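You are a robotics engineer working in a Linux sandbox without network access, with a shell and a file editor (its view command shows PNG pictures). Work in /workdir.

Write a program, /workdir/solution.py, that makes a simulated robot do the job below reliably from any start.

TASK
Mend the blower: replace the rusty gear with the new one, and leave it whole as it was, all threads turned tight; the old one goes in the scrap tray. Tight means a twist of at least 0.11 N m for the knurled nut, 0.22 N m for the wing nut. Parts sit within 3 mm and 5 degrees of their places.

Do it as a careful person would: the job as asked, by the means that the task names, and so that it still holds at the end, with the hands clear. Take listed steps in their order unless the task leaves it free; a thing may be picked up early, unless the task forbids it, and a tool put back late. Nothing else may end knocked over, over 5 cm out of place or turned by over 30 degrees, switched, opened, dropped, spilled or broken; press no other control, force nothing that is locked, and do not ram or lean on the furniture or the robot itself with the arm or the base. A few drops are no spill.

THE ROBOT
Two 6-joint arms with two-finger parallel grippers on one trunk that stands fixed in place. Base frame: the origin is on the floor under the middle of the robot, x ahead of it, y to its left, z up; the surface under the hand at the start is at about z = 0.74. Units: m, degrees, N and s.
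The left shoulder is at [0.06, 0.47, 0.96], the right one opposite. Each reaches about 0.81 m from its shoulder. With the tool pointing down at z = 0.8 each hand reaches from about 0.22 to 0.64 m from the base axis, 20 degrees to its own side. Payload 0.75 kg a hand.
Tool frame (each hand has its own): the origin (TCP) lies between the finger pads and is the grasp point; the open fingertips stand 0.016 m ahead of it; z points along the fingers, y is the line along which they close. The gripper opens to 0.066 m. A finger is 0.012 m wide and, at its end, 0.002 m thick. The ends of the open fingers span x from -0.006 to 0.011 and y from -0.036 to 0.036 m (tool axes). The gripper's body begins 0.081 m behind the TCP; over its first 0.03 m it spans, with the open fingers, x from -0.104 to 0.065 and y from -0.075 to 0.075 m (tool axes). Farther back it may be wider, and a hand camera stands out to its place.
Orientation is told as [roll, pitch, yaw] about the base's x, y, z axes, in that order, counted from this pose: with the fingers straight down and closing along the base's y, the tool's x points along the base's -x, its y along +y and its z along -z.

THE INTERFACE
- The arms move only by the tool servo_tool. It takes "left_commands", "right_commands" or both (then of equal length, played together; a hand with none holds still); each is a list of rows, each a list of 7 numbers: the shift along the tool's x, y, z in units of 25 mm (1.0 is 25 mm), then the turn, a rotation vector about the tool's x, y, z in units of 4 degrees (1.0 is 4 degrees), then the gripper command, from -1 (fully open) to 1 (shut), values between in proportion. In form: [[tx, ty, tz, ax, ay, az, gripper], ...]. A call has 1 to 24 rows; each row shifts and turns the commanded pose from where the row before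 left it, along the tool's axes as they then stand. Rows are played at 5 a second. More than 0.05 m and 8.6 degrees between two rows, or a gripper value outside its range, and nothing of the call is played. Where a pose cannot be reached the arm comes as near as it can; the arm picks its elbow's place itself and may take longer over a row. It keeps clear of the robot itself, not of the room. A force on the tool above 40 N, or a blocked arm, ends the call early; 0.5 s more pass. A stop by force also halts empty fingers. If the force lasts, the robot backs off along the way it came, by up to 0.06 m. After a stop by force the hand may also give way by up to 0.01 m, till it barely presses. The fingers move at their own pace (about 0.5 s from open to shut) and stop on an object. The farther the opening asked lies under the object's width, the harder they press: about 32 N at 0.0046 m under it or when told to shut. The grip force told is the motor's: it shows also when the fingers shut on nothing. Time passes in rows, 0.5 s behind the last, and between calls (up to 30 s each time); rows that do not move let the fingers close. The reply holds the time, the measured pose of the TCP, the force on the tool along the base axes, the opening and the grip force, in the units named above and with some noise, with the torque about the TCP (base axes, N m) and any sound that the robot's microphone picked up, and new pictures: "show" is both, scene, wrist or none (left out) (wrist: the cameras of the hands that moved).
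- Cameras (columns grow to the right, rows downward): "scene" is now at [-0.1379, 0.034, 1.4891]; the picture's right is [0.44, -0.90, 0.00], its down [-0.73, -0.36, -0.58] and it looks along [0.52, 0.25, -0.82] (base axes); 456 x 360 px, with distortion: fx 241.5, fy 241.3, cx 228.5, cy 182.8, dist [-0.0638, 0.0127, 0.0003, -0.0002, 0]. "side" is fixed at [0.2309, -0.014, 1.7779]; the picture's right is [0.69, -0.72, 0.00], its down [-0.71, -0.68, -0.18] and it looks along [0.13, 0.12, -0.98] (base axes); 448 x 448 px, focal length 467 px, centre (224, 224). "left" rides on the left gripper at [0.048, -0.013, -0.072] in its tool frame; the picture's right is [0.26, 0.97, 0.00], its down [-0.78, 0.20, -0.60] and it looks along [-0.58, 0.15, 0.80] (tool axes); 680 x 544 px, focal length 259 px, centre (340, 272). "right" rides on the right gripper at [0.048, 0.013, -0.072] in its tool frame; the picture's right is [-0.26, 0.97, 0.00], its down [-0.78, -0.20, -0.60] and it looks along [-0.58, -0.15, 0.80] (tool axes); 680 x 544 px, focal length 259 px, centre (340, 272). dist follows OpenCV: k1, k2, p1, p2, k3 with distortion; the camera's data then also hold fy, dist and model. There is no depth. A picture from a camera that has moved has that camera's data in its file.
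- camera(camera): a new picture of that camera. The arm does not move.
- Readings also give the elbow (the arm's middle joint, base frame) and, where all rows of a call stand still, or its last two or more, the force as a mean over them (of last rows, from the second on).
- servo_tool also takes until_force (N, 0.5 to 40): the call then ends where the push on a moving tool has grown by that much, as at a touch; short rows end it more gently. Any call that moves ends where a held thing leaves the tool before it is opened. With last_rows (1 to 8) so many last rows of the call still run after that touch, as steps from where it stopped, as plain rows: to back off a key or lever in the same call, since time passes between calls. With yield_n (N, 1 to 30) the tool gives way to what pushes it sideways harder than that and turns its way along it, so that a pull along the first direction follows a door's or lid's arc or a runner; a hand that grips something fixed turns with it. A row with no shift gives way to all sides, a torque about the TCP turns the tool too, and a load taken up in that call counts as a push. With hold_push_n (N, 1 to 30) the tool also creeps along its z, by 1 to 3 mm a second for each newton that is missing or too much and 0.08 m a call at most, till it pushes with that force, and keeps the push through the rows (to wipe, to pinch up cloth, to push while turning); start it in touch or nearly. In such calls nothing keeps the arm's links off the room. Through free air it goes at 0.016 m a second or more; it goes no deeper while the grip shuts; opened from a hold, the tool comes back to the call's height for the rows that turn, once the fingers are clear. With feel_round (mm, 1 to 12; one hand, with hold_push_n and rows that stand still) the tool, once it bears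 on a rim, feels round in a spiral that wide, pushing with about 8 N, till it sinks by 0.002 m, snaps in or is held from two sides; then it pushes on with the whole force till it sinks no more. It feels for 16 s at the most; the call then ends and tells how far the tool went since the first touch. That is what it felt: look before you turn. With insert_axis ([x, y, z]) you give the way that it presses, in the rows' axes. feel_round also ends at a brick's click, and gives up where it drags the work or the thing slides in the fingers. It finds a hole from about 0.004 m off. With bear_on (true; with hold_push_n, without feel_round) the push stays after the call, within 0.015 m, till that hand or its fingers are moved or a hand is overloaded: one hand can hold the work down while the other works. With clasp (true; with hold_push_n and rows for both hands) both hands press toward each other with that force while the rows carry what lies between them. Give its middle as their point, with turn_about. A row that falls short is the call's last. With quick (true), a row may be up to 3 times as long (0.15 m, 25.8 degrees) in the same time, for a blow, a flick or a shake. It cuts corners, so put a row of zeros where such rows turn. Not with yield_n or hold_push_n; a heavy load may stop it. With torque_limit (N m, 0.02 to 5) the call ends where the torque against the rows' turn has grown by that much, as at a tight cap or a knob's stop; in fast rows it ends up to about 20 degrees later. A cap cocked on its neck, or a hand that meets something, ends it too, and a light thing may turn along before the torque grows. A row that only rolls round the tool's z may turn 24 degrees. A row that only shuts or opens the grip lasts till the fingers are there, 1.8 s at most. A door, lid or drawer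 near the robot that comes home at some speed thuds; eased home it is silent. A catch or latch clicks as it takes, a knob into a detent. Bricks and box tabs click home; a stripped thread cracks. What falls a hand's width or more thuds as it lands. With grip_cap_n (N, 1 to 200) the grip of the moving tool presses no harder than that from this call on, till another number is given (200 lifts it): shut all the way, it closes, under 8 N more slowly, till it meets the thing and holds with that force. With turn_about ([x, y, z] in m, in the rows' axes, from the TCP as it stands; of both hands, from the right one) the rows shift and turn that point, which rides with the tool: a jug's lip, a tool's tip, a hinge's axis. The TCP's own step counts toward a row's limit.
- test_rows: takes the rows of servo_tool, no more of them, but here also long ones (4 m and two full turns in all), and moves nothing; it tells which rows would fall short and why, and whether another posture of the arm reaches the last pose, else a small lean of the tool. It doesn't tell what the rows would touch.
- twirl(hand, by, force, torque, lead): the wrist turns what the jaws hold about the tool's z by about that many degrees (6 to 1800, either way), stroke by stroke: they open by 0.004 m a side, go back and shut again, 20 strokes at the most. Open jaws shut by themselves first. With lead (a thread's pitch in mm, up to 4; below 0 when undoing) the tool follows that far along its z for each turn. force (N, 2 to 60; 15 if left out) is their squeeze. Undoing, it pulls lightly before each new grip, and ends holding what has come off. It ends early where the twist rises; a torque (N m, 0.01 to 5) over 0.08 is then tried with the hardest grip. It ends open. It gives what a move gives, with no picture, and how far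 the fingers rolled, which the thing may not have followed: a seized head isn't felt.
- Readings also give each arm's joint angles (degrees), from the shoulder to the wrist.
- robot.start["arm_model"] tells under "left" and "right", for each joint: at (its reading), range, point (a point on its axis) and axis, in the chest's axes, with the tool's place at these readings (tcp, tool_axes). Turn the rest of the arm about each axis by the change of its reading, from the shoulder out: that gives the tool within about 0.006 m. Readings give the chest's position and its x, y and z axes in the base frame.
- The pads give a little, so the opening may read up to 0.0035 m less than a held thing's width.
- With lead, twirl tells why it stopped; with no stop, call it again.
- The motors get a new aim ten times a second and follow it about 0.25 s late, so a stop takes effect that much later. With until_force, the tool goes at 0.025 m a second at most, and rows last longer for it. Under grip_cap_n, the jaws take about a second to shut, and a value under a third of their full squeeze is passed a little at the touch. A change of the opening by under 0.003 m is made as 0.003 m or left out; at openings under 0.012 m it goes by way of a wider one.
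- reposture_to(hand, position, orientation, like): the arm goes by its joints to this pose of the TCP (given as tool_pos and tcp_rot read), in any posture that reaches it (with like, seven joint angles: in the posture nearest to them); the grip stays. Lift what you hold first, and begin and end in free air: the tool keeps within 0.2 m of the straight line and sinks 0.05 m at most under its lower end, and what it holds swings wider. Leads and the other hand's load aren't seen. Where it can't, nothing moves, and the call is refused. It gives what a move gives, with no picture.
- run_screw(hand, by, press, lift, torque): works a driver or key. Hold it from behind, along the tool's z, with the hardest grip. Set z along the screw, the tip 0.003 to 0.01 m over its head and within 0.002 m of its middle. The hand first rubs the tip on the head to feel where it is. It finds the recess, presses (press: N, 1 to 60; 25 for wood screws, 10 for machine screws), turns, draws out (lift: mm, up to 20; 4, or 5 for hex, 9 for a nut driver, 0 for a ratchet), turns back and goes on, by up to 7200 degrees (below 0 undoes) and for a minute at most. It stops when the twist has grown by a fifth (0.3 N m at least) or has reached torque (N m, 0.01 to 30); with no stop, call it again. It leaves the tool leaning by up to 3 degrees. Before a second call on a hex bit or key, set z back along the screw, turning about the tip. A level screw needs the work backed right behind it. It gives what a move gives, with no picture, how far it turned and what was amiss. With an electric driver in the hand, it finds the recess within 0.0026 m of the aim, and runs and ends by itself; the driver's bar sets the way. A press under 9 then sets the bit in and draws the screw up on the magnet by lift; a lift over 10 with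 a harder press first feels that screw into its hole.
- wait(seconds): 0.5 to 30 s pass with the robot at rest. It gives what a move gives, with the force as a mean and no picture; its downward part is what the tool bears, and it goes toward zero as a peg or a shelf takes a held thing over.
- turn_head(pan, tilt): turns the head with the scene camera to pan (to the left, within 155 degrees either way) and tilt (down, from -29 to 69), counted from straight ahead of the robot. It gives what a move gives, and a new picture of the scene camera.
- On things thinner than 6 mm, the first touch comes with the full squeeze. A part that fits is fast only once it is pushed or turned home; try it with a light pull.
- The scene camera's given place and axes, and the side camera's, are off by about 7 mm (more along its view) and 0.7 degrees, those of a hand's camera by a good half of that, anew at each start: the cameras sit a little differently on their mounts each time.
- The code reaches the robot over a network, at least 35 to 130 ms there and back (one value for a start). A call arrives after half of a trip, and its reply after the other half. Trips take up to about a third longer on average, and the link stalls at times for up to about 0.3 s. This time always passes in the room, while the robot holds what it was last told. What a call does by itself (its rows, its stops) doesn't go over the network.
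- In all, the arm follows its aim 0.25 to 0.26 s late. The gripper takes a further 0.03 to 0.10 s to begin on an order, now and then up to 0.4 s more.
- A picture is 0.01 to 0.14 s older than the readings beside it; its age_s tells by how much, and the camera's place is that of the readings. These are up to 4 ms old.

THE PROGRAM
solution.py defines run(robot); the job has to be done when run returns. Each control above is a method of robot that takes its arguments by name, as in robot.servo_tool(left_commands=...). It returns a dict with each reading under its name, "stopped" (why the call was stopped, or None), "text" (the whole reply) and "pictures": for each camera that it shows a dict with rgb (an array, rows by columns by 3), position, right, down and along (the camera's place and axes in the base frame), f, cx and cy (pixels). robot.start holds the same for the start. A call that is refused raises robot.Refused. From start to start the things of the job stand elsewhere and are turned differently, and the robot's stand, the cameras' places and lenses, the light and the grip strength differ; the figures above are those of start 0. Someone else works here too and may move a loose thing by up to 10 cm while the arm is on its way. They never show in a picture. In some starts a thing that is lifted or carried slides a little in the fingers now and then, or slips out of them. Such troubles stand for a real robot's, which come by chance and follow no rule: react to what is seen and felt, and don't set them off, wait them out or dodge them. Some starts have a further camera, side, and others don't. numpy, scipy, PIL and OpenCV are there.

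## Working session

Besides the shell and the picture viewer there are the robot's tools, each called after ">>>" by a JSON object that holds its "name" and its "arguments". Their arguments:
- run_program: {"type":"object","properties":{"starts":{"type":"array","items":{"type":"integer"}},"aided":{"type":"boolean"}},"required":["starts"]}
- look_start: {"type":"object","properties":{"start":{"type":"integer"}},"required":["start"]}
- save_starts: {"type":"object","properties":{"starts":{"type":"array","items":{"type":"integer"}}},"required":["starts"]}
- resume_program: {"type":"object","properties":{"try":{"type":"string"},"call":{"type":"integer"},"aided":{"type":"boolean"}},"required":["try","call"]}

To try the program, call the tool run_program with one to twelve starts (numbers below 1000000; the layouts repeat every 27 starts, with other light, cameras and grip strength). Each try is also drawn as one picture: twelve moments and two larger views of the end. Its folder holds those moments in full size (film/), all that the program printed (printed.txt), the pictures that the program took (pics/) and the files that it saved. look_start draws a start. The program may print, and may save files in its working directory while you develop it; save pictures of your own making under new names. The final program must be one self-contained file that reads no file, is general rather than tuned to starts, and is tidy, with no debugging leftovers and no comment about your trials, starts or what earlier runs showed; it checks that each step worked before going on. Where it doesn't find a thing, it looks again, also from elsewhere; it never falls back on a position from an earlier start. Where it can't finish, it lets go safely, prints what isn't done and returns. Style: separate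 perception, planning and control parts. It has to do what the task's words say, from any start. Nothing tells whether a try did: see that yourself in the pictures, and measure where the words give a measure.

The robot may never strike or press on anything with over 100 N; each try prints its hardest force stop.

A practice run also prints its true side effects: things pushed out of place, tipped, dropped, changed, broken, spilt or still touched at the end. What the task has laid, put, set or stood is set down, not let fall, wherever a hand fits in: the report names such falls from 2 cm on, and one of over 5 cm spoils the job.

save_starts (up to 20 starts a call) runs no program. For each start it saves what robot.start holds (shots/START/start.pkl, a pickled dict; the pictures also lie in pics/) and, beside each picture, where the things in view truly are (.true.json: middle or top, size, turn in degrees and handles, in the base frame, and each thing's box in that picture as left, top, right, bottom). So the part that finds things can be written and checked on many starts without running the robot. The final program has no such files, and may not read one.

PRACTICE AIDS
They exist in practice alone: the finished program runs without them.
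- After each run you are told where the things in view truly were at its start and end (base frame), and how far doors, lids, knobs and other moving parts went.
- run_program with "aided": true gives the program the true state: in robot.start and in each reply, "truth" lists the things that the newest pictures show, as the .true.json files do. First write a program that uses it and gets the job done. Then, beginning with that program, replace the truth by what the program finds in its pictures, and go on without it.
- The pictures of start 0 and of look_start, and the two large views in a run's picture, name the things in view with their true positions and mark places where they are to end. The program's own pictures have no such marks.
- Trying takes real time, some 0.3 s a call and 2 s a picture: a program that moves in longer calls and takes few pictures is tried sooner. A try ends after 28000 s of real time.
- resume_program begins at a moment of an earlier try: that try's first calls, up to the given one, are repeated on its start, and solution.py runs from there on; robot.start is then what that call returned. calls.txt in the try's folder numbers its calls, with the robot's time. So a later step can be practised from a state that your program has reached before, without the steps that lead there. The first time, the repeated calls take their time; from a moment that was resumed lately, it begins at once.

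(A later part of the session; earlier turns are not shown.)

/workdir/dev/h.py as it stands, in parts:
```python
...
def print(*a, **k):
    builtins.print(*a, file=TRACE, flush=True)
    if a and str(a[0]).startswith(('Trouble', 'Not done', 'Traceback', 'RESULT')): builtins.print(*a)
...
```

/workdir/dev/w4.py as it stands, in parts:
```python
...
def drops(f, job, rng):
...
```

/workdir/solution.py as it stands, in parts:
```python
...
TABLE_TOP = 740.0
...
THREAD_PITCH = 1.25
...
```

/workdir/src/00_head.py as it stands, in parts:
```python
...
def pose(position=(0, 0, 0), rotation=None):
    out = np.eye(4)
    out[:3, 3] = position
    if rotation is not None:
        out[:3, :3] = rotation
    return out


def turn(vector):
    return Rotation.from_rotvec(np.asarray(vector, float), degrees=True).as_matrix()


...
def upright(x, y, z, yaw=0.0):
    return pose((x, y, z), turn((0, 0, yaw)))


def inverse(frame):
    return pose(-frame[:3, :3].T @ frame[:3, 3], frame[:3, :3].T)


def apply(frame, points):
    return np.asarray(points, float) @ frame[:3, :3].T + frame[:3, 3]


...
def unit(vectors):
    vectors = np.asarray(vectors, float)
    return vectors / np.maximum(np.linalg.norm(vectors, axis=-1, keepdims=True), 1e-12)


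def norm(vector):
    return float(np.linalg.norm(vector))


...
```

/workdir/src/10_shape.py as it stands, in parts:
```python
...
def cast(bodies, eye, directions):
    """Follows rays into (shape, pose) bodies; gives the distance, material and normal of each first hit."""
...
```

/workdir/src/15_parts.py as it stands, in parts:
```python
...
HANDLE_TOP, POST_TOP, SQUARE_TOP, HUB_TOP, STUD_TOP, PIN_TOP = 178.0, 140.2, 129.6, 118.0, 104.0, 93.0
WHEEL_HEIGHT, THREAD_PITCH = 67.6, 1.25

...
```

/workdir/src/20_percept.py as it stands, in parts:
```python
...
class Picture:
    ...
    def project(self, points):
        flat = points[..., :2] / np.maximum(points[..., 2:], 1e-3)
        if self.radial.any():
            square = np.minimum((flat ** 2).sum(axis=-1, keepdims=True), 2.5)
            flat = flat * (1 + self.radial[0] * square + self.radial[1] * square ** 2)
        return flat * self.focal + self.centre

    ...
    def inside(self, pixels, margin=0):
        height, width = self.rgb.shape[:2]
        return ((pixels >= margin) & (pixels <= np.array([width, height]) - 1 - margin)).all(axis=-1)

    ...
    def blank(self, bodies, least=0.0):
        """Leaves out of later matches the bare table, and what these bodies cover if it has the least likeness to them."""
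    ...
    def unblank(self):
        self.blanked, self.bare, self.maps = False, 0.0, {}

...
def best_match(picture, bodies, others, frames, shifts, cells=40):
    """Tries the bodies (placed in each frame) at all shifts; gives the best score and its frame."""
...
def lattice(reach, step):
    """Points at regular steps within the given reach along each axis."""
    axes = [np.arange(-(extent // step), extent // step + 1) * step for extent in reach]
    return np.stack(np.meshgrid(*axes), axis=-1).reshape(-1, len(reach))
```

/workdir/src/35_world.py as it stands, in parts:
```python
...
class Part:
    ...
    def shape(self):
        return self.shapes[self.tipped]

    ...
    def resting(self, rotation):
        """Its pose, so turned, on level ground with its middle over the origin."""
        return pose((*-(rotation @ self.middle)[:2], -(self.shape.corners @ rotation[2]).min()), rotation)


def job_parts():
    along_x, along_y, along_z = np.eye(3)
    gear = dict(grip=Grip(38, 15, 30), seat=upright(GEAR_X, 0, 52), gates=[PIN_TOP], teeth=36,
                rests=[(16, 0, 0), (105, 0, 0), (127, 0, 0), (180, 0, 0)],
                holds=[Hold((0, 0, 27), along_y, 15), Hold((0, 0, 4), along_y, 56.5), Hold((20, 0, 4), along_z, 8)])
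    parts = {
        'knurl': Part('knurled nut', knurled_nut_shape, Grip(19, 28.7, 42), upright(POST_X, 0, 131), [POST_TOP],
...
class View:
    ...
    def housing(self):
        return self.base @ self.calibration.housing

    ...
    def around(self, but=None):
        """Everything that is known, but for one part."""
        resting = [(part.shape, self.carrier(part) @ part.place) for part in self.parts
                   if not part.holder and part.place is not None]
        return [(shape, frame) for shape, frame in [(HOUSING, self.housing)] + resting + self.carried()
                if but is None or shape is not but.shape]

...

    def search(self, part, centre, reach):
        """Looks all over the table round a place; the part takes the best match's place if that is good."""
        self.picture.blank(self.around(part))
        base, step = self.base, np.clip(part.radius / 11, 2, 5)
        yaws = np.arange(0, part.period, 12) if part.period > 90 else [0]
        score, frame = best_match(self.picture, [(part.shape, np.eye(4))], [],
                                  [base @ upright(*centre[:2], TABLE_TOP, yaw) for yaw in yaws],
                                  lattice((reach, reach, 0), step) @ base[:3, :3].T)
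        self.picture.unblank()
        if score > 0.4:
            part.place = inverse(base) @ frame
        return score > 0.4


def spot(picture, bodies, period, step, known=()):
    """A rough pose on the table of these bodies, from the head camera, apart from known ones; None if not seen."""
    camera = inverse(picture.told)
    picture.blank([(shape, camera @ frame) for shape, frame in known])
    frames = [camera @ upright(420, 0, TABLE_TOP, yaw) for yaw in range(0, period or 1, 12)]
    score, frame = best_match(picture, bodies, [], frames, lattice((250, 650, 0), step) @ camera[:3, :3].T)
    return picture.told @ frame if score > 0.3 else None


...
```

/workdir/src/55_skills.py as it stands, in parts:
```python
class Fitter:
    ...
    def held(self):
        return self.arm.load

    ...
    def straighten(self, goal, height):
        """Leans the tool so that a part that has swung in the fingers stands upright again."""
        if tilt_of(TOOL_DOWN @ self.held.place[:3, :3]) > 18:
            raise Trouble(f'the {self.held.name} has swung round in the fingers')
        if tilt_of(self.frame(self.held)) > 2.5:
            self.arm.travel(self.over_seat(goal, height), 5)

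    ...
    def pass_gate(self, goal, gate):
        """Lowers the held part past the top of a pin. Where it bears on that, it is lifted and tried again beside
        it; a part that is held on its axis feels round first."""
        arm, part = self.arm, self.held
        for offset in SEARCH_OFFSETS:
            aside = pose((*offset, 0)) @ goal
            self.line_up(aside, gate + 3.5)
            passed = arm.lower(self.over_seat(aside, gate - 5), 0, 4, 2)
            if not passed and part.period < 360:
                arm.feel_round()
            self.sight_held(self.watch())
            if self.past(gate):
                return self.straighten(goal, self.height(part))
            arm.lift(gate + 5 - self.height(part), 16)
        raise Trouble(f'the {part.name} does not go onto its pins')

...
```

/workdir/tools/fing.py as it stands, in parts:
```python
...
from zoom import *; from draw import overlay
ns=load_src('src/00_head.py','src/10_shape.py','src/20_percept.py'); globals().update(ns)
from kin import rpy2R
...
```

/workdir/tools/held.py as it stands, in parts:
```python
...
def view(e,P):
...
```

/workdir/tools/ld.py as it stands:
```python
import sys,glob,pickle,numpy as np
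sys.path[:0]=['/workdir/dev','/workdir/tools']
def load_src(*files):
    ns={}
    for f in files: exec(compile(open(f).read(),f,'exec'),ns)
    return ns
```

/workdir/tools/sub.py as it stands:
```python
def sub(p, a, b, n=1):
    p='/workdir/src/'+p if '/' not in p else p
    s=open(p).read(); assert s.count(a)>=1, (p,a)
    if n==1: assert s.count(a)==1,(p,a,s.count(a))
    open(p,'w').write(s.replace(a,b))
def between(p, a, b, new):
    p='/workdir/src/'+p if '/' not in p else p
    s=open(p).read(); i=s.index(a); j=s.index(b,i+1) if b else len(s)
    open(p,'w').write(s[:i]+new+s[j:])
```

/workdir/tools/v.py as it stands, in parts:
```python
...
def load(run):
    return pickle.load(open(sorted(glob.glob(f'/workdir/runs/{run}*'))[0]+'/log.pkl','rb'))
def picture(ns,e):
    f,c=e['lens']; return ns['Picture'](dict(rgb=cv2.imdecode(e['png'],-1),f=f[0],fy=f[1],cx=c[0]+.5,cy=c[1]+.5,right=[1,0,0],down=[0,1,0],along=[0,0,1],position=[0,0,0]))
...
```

```bash
cd /workdir; cat src/57_nuts.py src/60_job.py dev/h.py dev/full.py; cat dev/w4.py; cat tools/rec2.py tools/held.py
```

```text
class NutFitter(Fitter):
    """Also runs nuts off and on. A wing nut is turned by its ears, and pinched only where it is nearly loose."""

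    EAR_SLACK = {1: 36.0, -1: 50.0}

    def sight_nut(self, nut):
        """Learns how far up its stud a nut is, and where its ears stand."""
        view, expected = self.watch(), nut.place
        turns = [(0, 0, angle) for angle in range(-90, 90, 6)] if nut.period else [(0, 0, 0)]
        if not view.sight(nut, (0.5, 0.5, 1.0), (0.5, 0.5, 5), turns=turns):
            raise Trouble(f'the {nut.name} is not on its thread')
        seen = nut.place
        nut.place = upright(*nut.seat[:2, 3], (expected[2, 3] + seen[2, 3]) / 2, yaw_of(seen))
        nut.unwound += wrap(yaw_of(seen) - yaw_of(expected), 180) if nut.period else 0.0

    def come_to_nut(self, nut):
        self.arm.grip(nut.grip.gap)
        point = apply(self.frame(nut), (0, 0, 50))
        if norm((self.arm.tool[:3, 3] - point)[:2]) > 5:
            self.carry(tool_at(point, self.arm.chain.bearing(point)))
            self.sight_nut(nut)

    def approach_nut(self, nut, sense, pinch):
        """Brings the open fingers round a nut, with the wrist rolled back for a stroke in this sense."""
        arm, start = self.arm, -sense * SWIVEL_LIMIT

        def target(height):
            return arm.chain.reachable(tool_at(apply(self.frame(nut), (0, 0, height)), heading_of(arm.tool)))

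        def astride():
            return start + sense * (sense * (arm.swivel + yaw_of(self.frame(nut)) - heading_of(arm.tool) - start) % 180)

        arm.grip(nut.grip.gap if pinch else 26)
        if nut.period:
            arm.travel(target(48), 12)
            for _ in range(3):
                arm.spin(astride())
                self.sight_nut(nut)
                if abs(wrap(astride() - arm.swivel, 180)) < (6 if pinch else 15):
                    break
        else:
            arm.spin(start)
            self.sight_nut(nut)
        if pinch:
            arm.lower(target(nut.grip.z))
            arm.settle(target(nut.grip.z), 0.8, 1.3)
        else:
            arm.travel(target(28), 8)
            arm.settle(target(26), 1.5, 3)
        if norm(arm.miss(target(nut.grip.z if pinch else 26))[:3]) > (3 if pinch else 5):
            raise Trouble(f'the hand did not get down to the {nut.name}')

    def turn_nut(self, nut, swivel, slack=0.0, **options):
        """Rolls the wrist to this swivel; the nut follows after the slack. False if the wrist was stopped."""
        before = self.arm.swivel
        done = self.arm.spin(swivel, **options)
        angle = math.copysign(max(abs(self.arm.swivel - before) - slack, 0), swivel - before)
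        nut.place, nut.unwound = nut.place @ upright(0, 0, angle / 360 * THREAD_PITCH, angle), nut.unwound + angle
        return done

    def stroke(self, nut, sense, pinch, **options):
        """Turns a nut as far as the wrist rolls, counter-clockwise for sense 1. False if the wrist was stopped."""
        self.approach_nut(nut, sense, pinch)
        if pinch:
            self.close_on(nut)
        self.arm.ease()
        ahead = sense * wrap(yaw_of(self.frame(nut)) - heading_of(self.arm.tool), 180)
        return self.turn_nut(nut, sense * SWIVEL_LIMIT, 0 if pinch else self.EAR_SLACK[sense] + ahead, **options)

    def leave_ears(self, sense):
        self.arm.spin(self.arm.swivel - 20 * sense)

    def unscrew(self, nut):
        """Ends with the nut in the fingers."""
        arm = self.arm
        self.come_to_nut(nut)
        for _ in range(24):
            pinch = not nut.period or nut.unwound > 4.6 * 360
            self.stroke(nut, 1, pinch)
            if not pinch:
                self.leave_ears(1)
            elif nut.unwound > 5.8 * 360:
                place = nut.place
                self.take(nut)
                if arm.lift(10, 4, 1.5) and self.look().sight_held(nut):
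                    return
                arm.ease()
                self.release(place, True)
        raise Trouble(f'the {nut.name} does not come off')

    def start_nut(self, nut):
        """Sets the held nut on its stud and turns it until a light pull shows that the thread has caught."""
        arm, housing = self.arm, self.arm.calibration.housing
        heading = arm.heading_for(apply(housing @ nut.seat, (0, 0, 30)), SWIVEL_LIMIT - 2)
        goal = nut.seat @ upright(0, 0, 0, heading - heading_of(arm.tool) + yaw_of(self.frame(nut)) - yaw_of(housing))
        for offset in SEARCH_OFFSETS[:5]:
            self.come_over(goal)
            self.line_up(goal, nut.gates[0] + 3)
            arm.lower(pose((*offset, 0)) @ self.over_seat(goal, nut.seat[2, 3] + 7), 4, 4, 1.5)
            arm.ease(4)
            turned = arm.spin(-SWIVEL_LIMIT, torque_limit=nut.tight)
            caught = not arm.lift(6, 4, 1.5)
            self.check_hold()
            if caught:
                arm.ease()
            if caught and turned:
                return self.release_on_pins()
            arm.spin(SWIVEL_LIMIT - 2)
        raise Trouble(f'the {nut.name} does not catch its thread')

    def tighten(self, nut):
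        """Turns on in small steps until the wrist bears twice the twist that counts as tight, beyond its friction."""
        arm = self.arm
        while arm.swivel > -SWIVEL_LIMIT:
            self.turn_nut(nut, -arm.chain.roll_sign * arm.aim[5] - 2)
            if arm.torque[2] > 2 * nut.tight + 0.08:
                return True
            if arm.stop:
                break
        return False

    def screw_down(self, nut):
        """Runs a started nut down its thread and tightens it."""
        arm, pinch = self.arm, not nut.period
        self.come_to_nut(nut)
        for _ in range(24):
            near = nut.place[2, 3] - nut.seat[2, 3] < 2.2
            tight = not self.stroke(nut, -1, pinch, rate=8 if near else 24, torque_limit=nut.tight) and self.tighten(nut)
            if not pinch:
                self.leave_ears(-1)
            if tight:
                arm.grip(nut.grip.gap)
                arm.rise(30)
                self.sight_nut(nut)
                if nut.place[2, 3] - nut.seat[2, 3] > 2:
                    raise Trouble(f'the {nut.name} has seized above its seat')
                return
        raise Trouble(f'the {nut.name} does not get tight')


# ======================================================================================
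# The job
# ======================================================================================

class Job:
    """The steps in their order. Each one starts from whatever state an earlier attempt has left."""

    ATTEMPTS = 5

    def __init__(self, robot):
        self.robot, self.fitter = robot, NutFitter(robot)
        self.parts = parts = self.fitter.parts
        stack = [parts[key] for key in ('knurl', 'crank', 'inner', 'outer', 'bridge', 'wheel')]
        self.steps = [('find the blower', self.fitter.survey)]
        self.steps += [(f'take off the {part.name}', partial(self.strip, part)) for part in stack + [parts['rusty']]]
        self.steps += [(f'put on the {part.name}', partial(self.fasten if part.tight else self.build, part))
                       for part in [parts['new']] + stack[::-1]]
        self.steps += [('put the rusty gear in the scrap tray', self.scrap), ('clear the hands', self.fitter.go_home)]

    def arm_for(self, part):
        return choose_arm(self.fitter.arms, self.fitter.housing, part)

    def strip(self, part):
        fitter, tray = self.fitter, self.parts['tray']
        if not part.mounted:
            return
        fitter.use(self.arm_for(part))
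        if part.tight:
            fitter.unscrew(part)
        else:
            fitter.take_off(part)
        fitter.park(self.arm_for(tray) if part is self.parts['rusty'] else None)

    def seated(self, part):
        """Whether a part was last seen well within the distance and the angle allowed from its seat."""
        miss = difference(part.place, part.seat)
        return part.mounted and norm(miss[:3]) < 2.6 and (part.period < 360 or abs(miss[5]) < 3)

    def build(self, part):
        fitter, arm = self.fitter, self.arm_for(part)
        if part.mounted and not self.seated(part):
            fitter.use(arm)
            fitter.take_off(part)
            fitter.park()
        if not part.mounted:
            fitting_turn = fitter.square_turn(arm) if part is self.parts['crank'] else 0.0
            fitter.fetch(part, arm)
            fitter.put_on(part, fitting_turn)
        if not self.seated(part):
            raise Trouble(f'the {part.name} is not on its seat')

    def fasten(self, nut):
        fitter, arm = self.fitter, self.arm_for(nut)
        if not nut.mounted:
            fitter.fetch(nut, arm)
            fitter.start_nut(nut)
        fitter.use(arm)
        fitter.screw_down(nut)

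    def scrap(self):
        fitter, gear, tray = self.fitter, self.parts['rusty'], self.parts['tray']
        fitter.locate(tray, self.arm_for(tray))
        if not lies_in_tray(gear, tray):
            fitter.fetch(gear, fitter.arm)
            if not fitter.find(tray):
                raise Trouble('the scrap tray is gone')
            fitter.set_down(choose_yaw(fitter.arm, gear, raised(tray.place, TRAY_FLOOR), fitter.obstacles()))
        if not (fitter.look_closely(tray, 14) and lies_in_tray(gear, tray) and fitter.look().sight_loose(gear)):
            raise Trouble('the rusty gear is not in the scrap tray')

    def attempt(self, step):
        """Tries a step until it works. False if it does not."""
        for attempt in range(self.ATTEMPTS):
            try:
                if attempt:
                    self.fitter.recover()
                step()
                return True
            except (Trouble, self.robot.Refused) as trouble:
                print(f'Trouble: {trouble}.')
        return False

    def give_up(self):
        """Sets down what the hand holds and withdraws it."""
        self.fitter.fallen = None
        if self.fitter.arm:
            self.attempt(self.fitter.recover)
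            self.attempt(self.fitter.go_home)

    def run(self):
        while self.steps and self.attempt(self.steps[0][1]):
            print(f'Done: {self.steps.pop(0)[0]}.')
        if self.steps:
            self.give_up()
            print('Not done: ' + '; '.join(name for name, _ in self.steps) + '.')


def run(robot):
    Job(robot).run()


# ---- development harness ----
import pickle, time, os, traceback
np.set_printoptions(precision=2, suppress=True, linewidth=200)
import builtins
TRACE = open('trace.txt', 'w'); PLAYS = []
def print(*a, **k):
    builtins.print(*a, file=TRACE, flush=True)
    if a and str(a[0]).startswith(('Trouble', 'Not done', 'Traceback', 'RESULT')): builtins.print(*a)
LOG, DEV = [], dict(calls=0, f=None, quiet=False, truth=None)
class Proxy:
    def __init__(s, robot): s._r = robot; s.start = robot.start; s.Refused = robot.Refused; s.last = robot.start
    def __getattr__(s, name):
        def call(**kw):
            DEV['calls'] += 1
            r = getattr(s._r, name)(**kw); s.last = r if 'time_s' in r else s.last
            if r.get('truth') is not None and name == 'camera': DEV['truth'] = r['truth']
            if name == 'servo_tool':
                ex = [l for l in r['text'].split('\n') if not l.startswith(('left_', 'right_', 'chest', 'head', 'time', 'ok')) and l.strip()]
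                ex = [l for l in ex if not l.startswith(('left joints', 'right joints', 'stops so far', 'stopped in'))]
                if r['stopped'] or ex: print('   [%d]' % DEV['calls'], (r['stopped'] or '')[:110], ex)
            return r
        return call
def hframe(f, T): return difference(inverse(f.arm.calibration.housing) @ T, np.eye(4))
def where(f):
    A = f.arm
    return 'tool %s sw %.0f lean %.1f op %.1f push %.1f Tz %.2f' % (hframe(f, A.tool)[:3].round(1), A.swivel, 180 - tilt_of(A.tool), A.opening, A.push, A.torque[2])
def truth(name):
    t = DEV['truth']; t = t if isinstance(t, list) else (t or {}).get('things', [])
    return [(x.get('centre'), x.get('yaw'), x.get('tilt'), x.get('foot_top_z')) for x in t if x['name'] == name]
def wrap_method(cls, name, after=None, before=None):
    old = getattr(cls, name)
    def new(self, *a, **k):
        if before: before(self, *a, **k)
        t = time.process_time(); r = old(self, *a, **k)
        if after: after(self, r, time.process_time() - t, *a, **k)
        return r
    setattr(cls, name, new)
def log_view(v):
    c = v.calibration
    ok, jpg = cv2.imencode('.png', v.picture.rgb.astype(np.uint8))
    v.index = len(LOG)
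    LOG.append(dict(call=DEV['calls'], png=jpg, lens=(v.picture.focal, v.picture.centre), side=v.arm.side, housing=v.housing, tool=v.tool, base=v.base, opening=v.opening, truth=DEV['truth'],
                    parts={k: v.carrier(p) @ p.place for k, p in DEV['f'].parts.items() if p.place is not None}, held=[k for k, p in DEV['f'].parts.items() if p.holder]))
def relog(v):
    e = LOG[v.index]; e.update(housing=v.housing, tool=v.tool, base=v.base, parts={k: v.carrier(p) @ p.place for k, p in DEV['f'].parts.items() if p.place is not None})
wrap_method(View, '__init__', lambda v, r, t, *a: log_view(v))
def a_fit_housing(v, fit, t, doubt):
    d = difference(fit.pose, v.housing); R = v.housing[:3, :3].T
    print('   #%d housing doubt %g sup %.2f len %d' % (v.index, doubt, fit.support, fit.length), (R @ d[:3]).round(1), (R @ d[3:]).round(1), 'cpu %.1f' % t)
wrap_method(View, 'fit_housing', a_fit_housing)
wrap_method(View, 'sight_housing', lambda v, r, t: relog(v))
def a_fit_part(v, fit, t, part, guess, prior): DEV.setdefault('fits', []).append(fit)
wrap_method(View, 'fit_part', a_fit_part)
def b_sight(v, part, *a, **k): DEV['fits'] = []; DEV['was'] = v.carrier(part) @ part.place
def a_sight(v, r, t, part, *a, **k):
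    relog(v); fit = max(DEV['fits'], key=lambda fit: fit.length * fit.support)
    d = difference(fit.pose, DEV['was']); R = fit.pose[:3, :3].T; h = inverse(v.housing) @ fit.pose
    print('   #%d %s%s%s sup %.2f len %d col %.2f d' % (v.index, part.name, ' (held)' if part.holder else '', '' if r else ' REJECTED', fit.support, fit.length, v.match(part, [fit.pose], np.zeros((1, 3)))[0]), (R @ d[:3]).round(1), (R @ d[3:]).round(1), 'at', h[:3, 3].round(1), 'yaw %.1f tilt %.1f' % (yaw_of(h), tilt_of(h)))
wrap_method(View, 'sight', a_sight, b_sight)
wrap_method(View, 'search', lambda v, r, t, part, *a: (relog(v), print('   #%d search' % v.index, part.name, r, '%.2f' % DEV['score'], part.place[:2, 3] if r else '', 'cpu %.1f' % t)))
_best_match = best_match
def best_match(*a, **k):
    r = _best_match(*a, **k); DEV['score'] = r[0]; return r
def a_move(name):
    def after(A, r, t, target, *a, **k):
        n = DEV['calls'] - DEV['c0'][name]
        if A.calibration is not None and not DEV['quiet']: print('    %s %s n=%d miss' % (name, r, n), A.miss(target)[[0, 1, 2, 5]].round(1), where(DEV['f']))
    def before(A, *a, **k): DEV.setdefault('c0', {})[name] = DEV['calls']
    wrap_method(Arm, name, after, before)
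for n in ('lower', 'settle'): a_move(n)
wrap_method(Arm, 'lift', lambda A, r, t, *a, **k: print('    lift', r, where(DEV['f'])))
def announce(cls, name):
    wrap_method(cls, name, before=lambda f, *a, **k: print(' %s' % name, *[getattr(x, 'name', getattr(x, 'side', x)) for x in a if not isinstance(x, np.ndarray)], '[call %d t %.0f]' % (DEV['calls'], f.robot.last['time_s'])))
for n in ('calibrate', 'find', 'grasp', 'park', 'put_on', 'pass_gate', 'recover', 'find_fallen'): announce(Fitter, n)
for n in ('start_nut', 'screw_down', 'unscrew', 'tighten'): announce(NutFitter, n)
wrap_method(NutFitter, 'turn_nut', lambda f, r, t, nut, *a, **k: print('  unwound %.0f' % nut.unwound, where(f), 'z %.1f' % hframe(f, f.frame(nut))[2]))
wrap_method(Arm, 'grip', lambda A, r, t, gap: gap == 0 and print('    grip %.1f sq %.1f' % (A.opening, A.squeeze)))
def flush():
    pickle.dump(LOG, open('log.pkl', 'wb')); pickle.dump(PLAYS, open('plays.pkl', 'wb'))
def save(f, name):
    d = dict(calls=DEV['calls'], model=f.robot.start['arm_model'], chest=f.robot.start['chest position'], housing=f.housing, arm=f.arm and f.arm.side, table=(f.table.bare, f.table.leaflet),
             arms={A.side: dict(aim=A.aim, known=A.aim_known, gap=A.gap, senses=A.senses, cal=A.calibration and {k: v for k, v in A.calibration.__dict__.items() if k != 'chain'}) for A in f.arms},
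             parts={k: (p.place, p.mounted, p.holder and p.holder.side) for k, p in f.parts.items()}, unwound={k: p.unwound for k, p in f.parts.items()}, left=DEV.get('job') and len(DEV['job'].steps), fallen=[k for k, p in f.parts.items() if p is f.fallen], extra={k: v for k, v in f.__dict__.items() if isinstance(v, (int, float))})
    pickle.dump(d, open(name + '.state', 'wb')); print('SAVED', name, 'call', DEV['calls'], 't', f.robot.last['time_s'])
def make(robot, state=None):
    R = Proxy(robot)
    if state:
        d = pickle.load(open(state, 'rb')); R.start = dict(R.start); R.start['arm_model'] = d['model']; R.start['chest position'] = d['chest']; DEV['calls'] = d['calls']
    job = DEV['job'] = Job(R); DEV['f'] = f = job.fitter
    if state:
        arms = {A.side: A for A in f.arms}; f.housing, f.arm = d['housing'], arms.get(d['arm']); f.table.bare, f.table.leaflet = d['table']; f.__dict__.update(d['extra'])
        for s, a in d['arms'].items():
            A = arms[s]; A.aim, A.gap, A.senses, A.aim_known = a['aim'], a['gap'], a['senses'], a.get('known', True)
            if a['cal']: A.calibration = Calibration(A.chain, np.eye(4), np.eye(4)); A.calibration.__dict__.update(a['cal'])
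        for k, (place, mounted, holder) in d['parts'].items():
            k = k.split()[0]; p = f.parts[k]; p.unwound = d.get('unwound', {}).get(k, 0); p.place, p.mounted, p.holder = place, mounted, arms.get(holder)
            if holder: arms[holder].load = p
        if d.get('left'): job.steps = job.steps[-d['left']:]
        for k in d.get('fallen', []): f.fallen = f.parts[k]
    return f
def guarded(body):
    def run(robot):
        try: body(robot)
        except Exception: print(traceback.format_exc()); save(DEV['f'], 'fail')
        flush()
    return run
def trace_steps():
    def before(A, aims, **k): DEV['j0'] = A.joints.copy(); DEV['a0'] = A.aim.copy(); DEV['t0'] = A.tool
    def after(A, r, t, aims, **k):
        print('      n%d daim' % len(aims), (aims[-1] - DEV['a0']).round(2), 'dq', (A.joints - DEV['j0']).round(2), 'lead', (A.aim - A.joints).round(2), 'push %.1f' % A.push)
    wrap_method(Arm, 'play', after, before)
_attempt = Job.attempt
def attempt(job, step):
    if job.steps and step is job.steps[0][1]: save(job.fitter, 's%02d' % (17 - len(job.steps)))
    return _attempt(job, step)
Job.attempt = attempt
def b_recover(f): DEV['n'] = DEV.get('n', 0) + 1; save(f, 't%02d' % DEV['n']); flush()
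wrap_method(Fitter, 'recover', before=b_recover)
wrap_method(Fitter, 'survey', lambda f, r, t: print(' survey', f.housing[:2, 3], '%.0f' % yaw_of(f.housing), {k: p.place is not None and p.place[:2, 3] for k, p in f.parts.items() if not p.mounted}, 'cpu %.1f' % t))
def b_play(A, aims, **k): DEV['p0'] = (A.aim.copy(), A.joints.copy())
def a_play(A, r, t, aims, **k):
    PLAYS.append(dict(call=DEV['calls'], side=A.side, aim0=DEV['p0'][0], q0=DEV['p0'][1], aims=np.array(aims), q=A.joints.copy(), force=A.force, torque=A.torque, ok=r, opt=k, load=A.load and A.load.name,
                      by=[fr.name for fr in traceback.extract_stack(limit=7) if fr.name != 'new']))
wrap_method(Arm, 'play', a_play, b_play)
@guarded
def run(robot):
    f = make(robot); job = DEV['job']
    job.ATTEMPTS = 3
    job.run()
def raster(A, push, js, amp, lines=8, rows=3):
    A.ease(push); base = A.aim.copy(); aims = []
    for i in range(lines):
        for r in range(1, rows + 1):
            a = base.copy(); s = (-1) ** i
            a[js[0]] += amp[0] * s * (2 * r / rows - 1); a[js[1]] += amp[1] * (2 * (i + r / rows) / lines - 1); a[5] += 1.5 * math.sin(len(aims) * 0.8)
            aims.append(a)
    first = base.copy(); first[js[0]] -= amp[0]; first[js[1]] -= amp[1]
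    return [first, first] + aims + [base]
def variant(f, v):
    A = f.arm
    if v == 0: A.feel_round()
    if v == 1:
        A.ease(2); A.play([A.aim] * 2, hold_push_n=2, feel_round=3); A.aim, A.aim_known = A.joints, False; A.ease()
    if v == 2: A.play(raster(A, 3, (0, 4), (0.42, 0.9)))
    if v == 3: A.play(raster(A, 3, (3, 4), (0.9, 0.9)))
    if v == 4:
        A.play(raster(A, 1, (0, 4), (0.42, 0.9), 7)[1:-1], hold_push_n=2); A.aim, A.aim_known = A.joints, False; A.ease()
def crank_trials(f, job, rng):
    crank, A = f.parts['crank'], f.arm
    order = list(rng.permutation(5)) + list(rng.permutation(5))
    for v in order:
        try:
            if not crank.holder:
                f.fetch(crank, A); f.come_over(crank.seat)
            goal = crank.seat; a = rng.uniform(0, 6.28); gate = SQUARE_TOP
            aside = pose((1.0 * math.cos(a), 1.0 * math.sin(a), 0)) @ goal
            f.line_up(aside, gate + 3.5)
            passed = A.lower(f.over_seat(aside, gate - 5), 0, 4, 2); f.sight_held(f.watch())
            h0 = inverse(A.calibration.housing) @ f.frame(crank)
            if not f.past(gate):
                variant(f, v); z1 = f.height(crank)
                A.lower(f.over_seat(goal, gate - 6), 0, 4, 2); f.sight_held(f.watch())
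            h = inverse(A.calibration.housing) @ f.frame(crank)
            print('TRIAL v', v if h0[2, 3] > gate - 2.5 else -1, 'from', h0[:3, 3].round(1), 'to', h[:3, 3].round(1), 'past', f.past(gate), 'tilt %.1f swing %.1f' % (tilt_of(h), tilt_of(TOOL_DOWN @ crank.place[:3, :3])))
            A.lift(gate + 6 - f.height(crank), 16)
            if tilt_of(TOOL_DOWN @ crank.place[:3, :3]) > 7: f.recover()
        except (Trouble, f.robot.Refused) as t:
            print('Trouble', t); job.attempt(f.recover)
    job.attempt(f.recover)
def drop(f, part, rng, goal):
    A = f.arm; f.go_up(); f.look().sight_held(part)
    above = goal @ inverse(part.place); above = raised(above, f.cruise() - above[2, 3]); s = rng.uniform(0.15, 0.95)
    here = A.tool; target = tool_at(here[:3, 3] + s * (above[:3, 3] - here[:3, 3]), heading_of(here))
    axis = np.r_[ring(1, 1, start=rng.uniform(0, 360))[0], 0] * rng.uniform(0, 30)
    A.travel(nudged(target, np.r_[0, 0, 0, axis])); frame = f.frame(part)
    A.gap = FULL_OPENING; d = unit(above[:3, 3] - here[:3, 3]) * 60
    try: A.travel(nudged(A.tool, np.r_[d[:2], 0, 0, 0, 0]))
    except Trouble: pass
    f.release(None); A.grip(FULL_OPENING); f.go_up(); i0 = len(LOG); point = frame[:3, 3]
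    for sw in (-70, 70, 0):
        f.carry(vantage(A.chain, point, 240, sw)); v = f.look()
        if sw == 0: v.sight_housing()
    name = 'wing nut' if 'wing' in part.name else part.name
    t = sorted(truth(name), key=lambda x: norm(np.array(x[0][:2]) * 1000 - point[:2]))
    if t:
        c = np.array(t[0][0]) * 1000
        for sw in (-60, 60):
            f.carry(vantage(A.chain, c, max(c[2] - TABLE_TOP + 120, 175 if norm(c[:2] - f.housing[:2, 3]) < 170 else 0), sw)); f.look()
    print('DROP', part.name, 'views', i0, len(LOG), 'from', (inverse(f.housing) @ frame)[:3, 3].round(), 'base', point.round(), 'tool tilt %.0f' % norm(axis), t[:1])
    LOG[i0]['drop'] = dict(name=[k for k, p in f.parts.items() if p is part][0], frame=frame, n=len(LOG) - i0, truth=t[:1])
def drops(f, job, rng):
    A = f.arm
    for key in ('inner', 'outer', 'bridge', 'wheel', 'rusty', 'new', 'crank', 'knurl'):
        part = f.parts[key]
        try:
            if part.mounted:
                f.unscrew(part) if part.tight else f.take_off(part)
                goal = choose_parking(A, A, part, f.table, f.obstacles())
            else:
                f.fetch(part, A); goal = A.calibration.housing @ part.seat
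            drop(f, part, rng, goal)
        except (Trouble, f.robot.Refused, TypeError) as t:
            print('Trouble', key, t); f.fallen = None; job.ATTEMPTS = 1; job.attempt(f.recover); f.fallen = None
        flush()
@guarded
def run(robot):
    f = make(robot); job = DEV['job']; job.ATTEMPTS = 3
    rng = np.random.default_rng(int(abs(robot.start['left_tool_pos'][0]) * 1e5 + abs(robot.start['right_tool_pos'][1]) * 1e4))
    for name, step in job.steps[:3]: job.attempt(step)
    crank_trials(f, job, rng)
    drops(f, job, rng)
import sys; sys.path.insert(0,'/workdir/tools')
from held import *
D=pickle.load(open('out/drops.pkl','rb')); P=job_parts(); R={}
for a in (0,1): R.update(pickle.load(open(f'out/rec{a}.pkl','rb')))
def err(d,part,b):
    c,yaw,tilt,_=d['truth'][0]; t=tilt_of(b); dt=t-tilt
    if d['name']=='bridge': dt=min(dt,180-t-tilt,key=abs)
    return norm(apply(b,part.middle)-np.array(c)*1000),dt
key=lambda x:x[0][3]**0.5*x[0][2]*x[1]
bad=0
for k in P:
  for n,d in enumerate(D):
    if d['name']!=k: continue
    F=R[n]; E=[err(d,P[k],f[0][0]) for f in F]; i=max(range(len(F)),key=lambda i:key(F[i]))
    good=[x[0]<7 and abs(x[1])<8 for x in E]; f,c,c0=F[i]; bad+=not good[i]
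    if not good[i] or 'all' in sys.argv: print('%2d %-6s t%3d'%(n,k,d['truth'][0][2]),'%s #%d s%.2f l%3d c%.2f e%4.1f %4.0f   colour %.2f e%4.1f %4.0f'%('ok ' if good[i] else 'ALT' if any(good) else 'BAD',i,f[2],f[3],c,*E[i],c0,*err(d,P[k],f[1])))
print(bad,len(R))
import sys,time; sys.path.insert(0,'/workdir/tools')
from v import *
ns=NS(); globals().update({k:v for k,v in ns.items() if not k.startswith('__')})
np.set_printoptions(precision=1,suppress=True,linewidth=200)
class Cal: pass
class A: pass
def view(e,P):
    v=View.__new__(View); v.picture=picture(ns,e); v.opening=e['opening']; v.arm=A(); v.parts=list(P.values())
    class V(View): tool=e['tool']; base=e['base']; housing=e['housing']
    v.__class__=V
    for k,p in P.items():
        p.mounted=False; p.holder=None; p.place=None
        if k in e['parts']:
            if k in e['held']: p.holder=v.arm; p.place=inverse(e['tool'])@e['parts'][k]
            else: p.place=inverse(e['base'])@e['parts'][k]
    return v
if __name__=='__main__':
  P=job_parts(); import collections; S=collections.defaultdict(list)
  for run in sorted(glob.glob('runs/054*')):
    L=pickle.load(open(run+'/log.pkl','rb'))
    for i,e in enumerate(L):
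        if not e['held'] or (i%2==0 and "11" not in run): continue
        k=e['held'][0]; p=P[k]; v=view(e,P); p0=p.place; s=v.sight(p,1.5,2.5); S[k].append(s)
        if s<(0.5 if p.teeth else 0.7):
            p.place=p0; t=time.time(); r=v.sight_held(p); t=time.time()-t; d=difference(p.place,p0); s2=v.sight(p,1.5,2.5)
            name='wing nut' if 'wing' in p.name else p.name; b=inverse(e['base'])@e['tool']@p.place
            T=sorted([x for x in e['truth'] if x['name']==name],key=lambda x:norm(np.array(x['centre'])*1000-b[:3,3]))
            print(run[-7:],i,k,'%.2f -> %.2f'%(s,s2),r,d,'tilt %.1f true'%tilt_of(b),T and T[0]['tilt'],'%.1fs'%t)
  for k in S: print(k,len(S[k]),np.percentile(S[k],[5,25,50,75])*100)
```

```bash
cd /workdir; cp -r src old/src_w10; cat > /tmp/a.py <<'E'
import sys; sys.path.insert(0,'/workdir/tools')
from held import *
import collections
D=pickle.load(open('out/drops.pkl','rb'))
S=collections.defaultdict(list)
for n,d in enumerate(D):
    c,yaw,tilt,_=d['truth'][0]; c=np.array(c)*1000
    S[d['name']].append('%d:t%.0f/z%.0f/d%.0f'%(n,tilt,c[2]-740,norm(c[:2]-d['frame'][:2,3])))
for k in S: print(k,' '.join(S[k]))
print(D[0].keys(), D[0]['views'][0].keys())
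E
python /tmp/a.py; cat tools/sub.py; cat tools/v.py | head -60
```

```text
inner 0:t97/z8/d95 7:t16/z14/d1 14:t114/z7/d110 22:t101/z7/d144 29:t101/z7/d153 32:t101/z7/d122 39:t0/z12/d97 46:t101/z7/d119 52:t114/z7/d139 58:t114/z7/d75 65:t101/z15/d23 73:t0/z12/d1
outer 1:t0/z12/d16 8:t96/z58/d36 15:t101/z7/d48 23:t114/z7/d104 33:t17/z14/d8 40:t114/z7/d82 47:t0/z62/d15 53:t0/z12/d2 59:t87/z10/d114 66:t101/z15/d85 74:t114/z7/d59
bridge 2:t11/z22/d0 9:t180/z4/d30 16:t0/z4/d45 24:t90/z19/d13 34:t147/z14/d49 41:t0/z4/d22 48:t180/z4/d68 54:t21/z10/d32 60:t10/z28/d7 67:t0/z4/d4 75:t15/z9/d5
wheel 3:t8/z37/d83 10:t13/z40/d21 17:t110/z19/d132 25:t110/z19/d78 35:t11/z39/d15 42:t0/z34/d58 49:t103/z22/d91 55:t86/z32/d38 61:t126/z9/d217 68:t0/z34/d39 76:t103/z23/d76
rusty 4:t11/z21/d20 11:t0/z17/d8 18:t20/z31/d131 26:t127/z16/d43 36:t0/z66/d2 43:t126/z16/d55 50:t112/z21/d37 56:t127/z16/d79 62:t126/z16/d62 69:t10/z21/d5 77:t127/z16/d104
new 5:t127/z16/d31 12:t4/z68/d1 19:t0/z66/d1 27:t99/z24/d111 30:t0/z17/d3 37:t27/z27/d90 44:t0/z17/d185 51:t126/z16/d73 63:t180/z16/d65 70:t0/z66/d108 78:t126/z16/d23
crank 6:t87/z15/d72 13:t0/z29/d82 20:t87/z15/d50 31:t87/z15/d125 38:t0/z29/d81 71:t87/z15/d43 79:t87/z15/d116
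knurl 21:t10/z60/d5 28:t0/z8/d97 45:t0/z58/d1 57:t180/z8/d35 64:t90/z15/d50 72:t180/z8/d53 80:t180/z58/d94
dict_keys(['run', 'i', 'views', 'name', 'frame', 'n', 'truth', 'fixed']) dict_keys(['call', 'png', 'lens', 'side', 'housing', 'tool', 'base', 'opening', 'truth', 'parts', 'held', 'drop'])
def sub(p, a, b, n=1):
    p='/workdir/src/'+p if '/' not in p else p
    s=open(p).read(); assert s.count(a)>=1, (p,a)
    if n==1: assert s.count(a)==1,(p,a,s.count(a))
    open(p,'w').write(s.replace(a,b))
def between(p, a, b, new):
    p='/workdir/src/'+p if '/' not in p else p
    s=open(p).read(); i=s.index(a); j=s.index(b,i+1) if b else len(s)
    open(p,'w').write(s[:i]+new+s[j:])
# v.py run idx[:part] ... [sc=..] [cols=..] [raw] : overlays on logged views (new log format)
import sys,pickle,glob,numpy as np,cv2
sys.path.insert(0,'/workdir/tools')
from ld import load_src; from draw import overlay; from zoom import sheet
def NS(): return load_src(*sorted(glob.glob('/workdir/src/*.py')))
def load(run):
    return pickle.load(open(sorted(glob.glob(f'/workdir/runs/{run}*'))[0]+'/log.pkl','rb'))
def picture(ns,e):
    f,c=e['lens']; return ns['Picture'](dict(rgb=cv2.imdecode(e['png'],-1),f=f[0],fy=f[1],cx=c[0]+.5,cy=c[1]+.5,right=[1,0,0],down=[0,1,0],along=[0,0,1],position=[0,0,0]))
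def bodies(ns,e,P=None):
    P=P or ns['job_parts'](); B={'housing':(ns['HOUSING'],e['housing'])}
    for k,f in e['parts'].items(): B[k]=(P[k].shape,f)
    return B,[(ns['FINGER_SCREENS'][s],e['tool']@ns['pose']((0,s*e['opening']/2,0))) for s in(-1,1)]
if __name__=='__main__':
    ns=NS(); L=load(sys.argv[1]); a=sys.argv[2:]; kw=dict(x.split('=') for x in a if '=' in x); ims=[]; P=ns['job_parts']()
    for x in a:
        if not x.lstrip('-')[0].isdigit(): continue
        i,*only=x.split(':'); e=L[int(i)]; pic=picture(ns,e); B,F=bodies(ns,e,P)
        it=[(s,f,[b for j,b in B.items() if j!=k]+F) for k,(s,f) in B.items() if not only or any(k.startswith(o) for o in only)]
        box=(0,0,680,544)
        if only:
            Q=np.vstack([pic.project(ns['apply'](f,s.corners)) for s,f,o in it]); m=int(kw.get('m',15)); l,t=np.clip(Q.min(0)-m,0,500).astype(int); r,b=np.clip(Q.max(0)+m,[l+30,t+30],[680,544]).astype(int); box=(l,t,r,b)
        im=overlay(ns,pic,[] if 'raw' in a else it,box,int(kw.get('sc',480))); cv2.putText(im,x,(3,14),0,0.5,(255,255,0),1); ims.append(im)
    sheet(ims,int(kw.get('cols',4)),'/workdir/out/a.png')
```

View /workdir/start0/pics/000_scene.png

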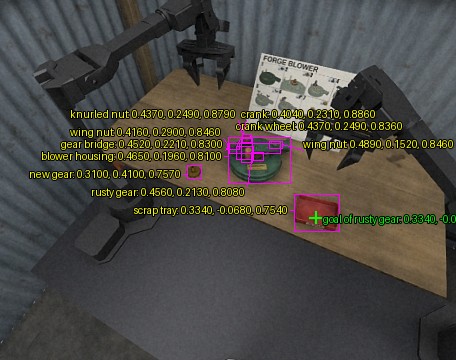

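```bash
cd /workdir; cat > /tmp/e.py <<'E'
from sub import *
sub('55_skills.py', "if not passed and part.period < 360:", "if not passed and part is not self.parts['bridge']:")
sub('55_skills.py', "it; a part that is held on its axis feels round first.", "it; a part that goes on a single pin feels round first.")
sub('55_skills.py', "self.held.place[:3, :3]) > 18:", "self.held.place[:3, :3]) > 9:")
sub('35_world.py', '''        return pose((*-(rotation @ self.middle)[:2], -(self.shape.corners @ rotation[2]).min()), rotation)
''', '''        return pose((*-(rotation @ self.middle)[:2], -(self.shape.corners @ rotation[2]).min()), rotation)

    def lying(self, point, step):
        """For each way in which it may rest, its poses at a point of the ground, at turns so far apart."""
        for rest in self.rests if self.tipped else self.rests[:1]:
            period = 360 if rest[0] % 180 or rest[1] else self.period if self.period > 90 else 1
            yield [upright(*point, yaw) @ self.resting(turn(rest))
                   for yaw in range(0, period, step * (1 if self.period >= 180 and not self.tight else 2))]
''')
between('35_world.py', "    def search(self, part, centre, reach):", "def spot(", '''    def search(self, part, centre, reach, table):
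        """Looks all over the ground round a place; the part takes the best match's place if that is good."""
        self.picture.blank(self.around(part), 0.25 * part.tipped)
        base, centre = self.base, np.r_[centre[:2], TABLE_TOP]
        points = centre + lattice((reach, reach, 0), np.clip(part.radius / 7, 3, 5))
        points[:, 2] = ground(points, inverse(base) @ self.housing)
        score, frame = best_match(self.picture, [(part.shape, np.eye(4))], [],
                                  [base @ frame for frames in part.lying(centre, 15) for frame in frames],
                                  (points - centre) @ base[:3, :3].T, 30)
        self.picture.unblank()
        self.score = score
        if score > 0.3:
            part.place = inverse(base) @ frame
        return score > 0.3


def ground(points, housing):
    """The height of what lies under points: the blower's housing or the table."""
    return TABLE_TOP + HOUSING_TOP * (np.linalg.norm(points[..., :2] - housing[:2, 3], axis=-1) < 103)


''')
sub('10_shape.py', "WHEEL_HEIGHT, THREAD_PITCH = 67.6, 1.25", "HOUSING_TOP, WHEEL_HEIGHT, THREAD_PITCH = 50.0, 67.6, 1.25")
E
PYTHONPATH=tools python /tmp/e.py
cat > tools/srch.py <<'E'
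import sys,time; sys.path.insert(0,'/workdir/tools')
from held import *
D=pickle.load(open('out/drops.pkl','rb')); a,b=map(int,sys.argv[1:3]); P=job_parts()
for n in list(range(len(D)))[a::b]:
    d=D[n]; c=np.array(d['truth'][0][0])*1000; out=[]; t=time.process_time()
    for j in range(3):
        v=view(d['views'][j],P); part=P[d['name']]; part.tipped=True; part.place=None
        ok=v.search(part,d['frame'][:3,3],210,None)
        e=norm(apply(part.place,part.middle)[:2]-c[:2]) if ok else -1
        px=v.picture.project(apply(v.base,c)); vis=v.picture.inside(px,5) and cast(v.around(part),np.zeros(3),unit(apply(v.base,c))[None])[0][0]>norm(apply(v.base,c))
        out.append('%.2f e%4.0f %s'%(v.score,e,'v' if vis else '-')); part.tipped=False
    print('%2d %-6s t%3d z%2d'%(n,d['name'],d['truth'][0][2],c[2]-740),' | '.join(out),'%.1fs'%((time.process_time()-t)/3),flush=True)
E
(python tools/srch.py 0 2 > out/s0.txt & python tools/srch.py 1 2 > out/s1.txt; wait); cat out/s0.txt out/s1.txt | sort -k2,2 -k1,1n
```

```text
Traceback (most recent call last):
  File "/tmp/e.py", line 37, in <module>
    sub('10_shape.py', "WHEEL_HEIGHT, THREAD_PITCH = 67.6, 1.25", "HOUSING_TOP, WHEEL_HEIGHT, THREAD_PITCH = 50.0, 67.6, 1.25")
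    ~~~^^^^^^^^^^^^^^^^^^^^^^^^^^^^^^^^^^^^^^^^^^^^^^^^^^^^^^^^^^^^^^^^^^^^^^^^^^^^^^^^^^^^^^^^^^^^^^^^^^^^^^^^^^^^^^^^^^^^^^^^
  File "/workdir/tools/sub.py", line 3, in sub
    s=open(p).read(); assert s.count(a)>=1, (p,a)
                             ^^^^^^^^^^^^^
AssertionError: ('/workdir/src/10_shape.py', 'WHEEL_HEIGHT, THREAD_PITCH = 67.6, 1.25')
Traceback (most recent call last):
  File "/workdir/tools/srch.py", line 8, in <module>
    ok=v.search(part,d['frame'][:3,3],210,None)
  File "/workdir/src/35_world.py", line 214, in search
    points[:, 2] = ground(points, inverse(base) @ self.housing)
                   ~~~~~~^^^^^^^^^^^^^^^^^^^^^^^^^^^^^^^^^^^^^^
  File "/workdir/src/35_world.py", line 227, in ground
    return TABLE_TOP + HOUSING_TOP * (np.linalg.norm(points[..., :2] - housing[:2, 3], axis=-1) < 103)
                       ^^^^^^^^^^^
NameError: name 'HOUSING_TOP' is not defined
Traceback (most recent call last):
  File "/workdir/tools/srch.py", line 8, in <module>
    ok=v.search(part,d['frame'][:3,3],210,None)
  File "/workdir/src/35_world.py", line 214, in search
    points[:, 2] = ground(points, inverse(base) @ self.housing)
                   ~~~~~~^^^^^^^^^^^^^^^^^^^^^^^^^^^^^^^^^^^^^^
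  File "/workdir/src/35_world.py", line 227, in ground
    return TABLE_TOP + HOUSING_TOP * (np.linalg.norm(points[..., :2] - housing[:2, 3], axis=-1) < 103)
                       ^^^^^^^^^^^
NameError: name 'HOUSING_TOP' is not defined
```

```bash
cd /workdir; sed -i 's/^WHEEL_HEIGHT, THREAD_PITCH = 67.6, 1.25/HOUSING_TOP, WHEEL_HEIGHT, THREAD_PITCH = 50.0, 67.6, 1.25/' src/15_parts.py; (python tools/srch.py 0 2 > out/s0.txt & python tools/srch.py 1 2 > out/s1.txt; wait); cat out/s0.txt out/s1.txt | sort -k2,2 -k1,1n
```

```text
Still running in the background as job /tmp/bash_jobs.1000/3204ee2c3f8f (pid 9665).
```

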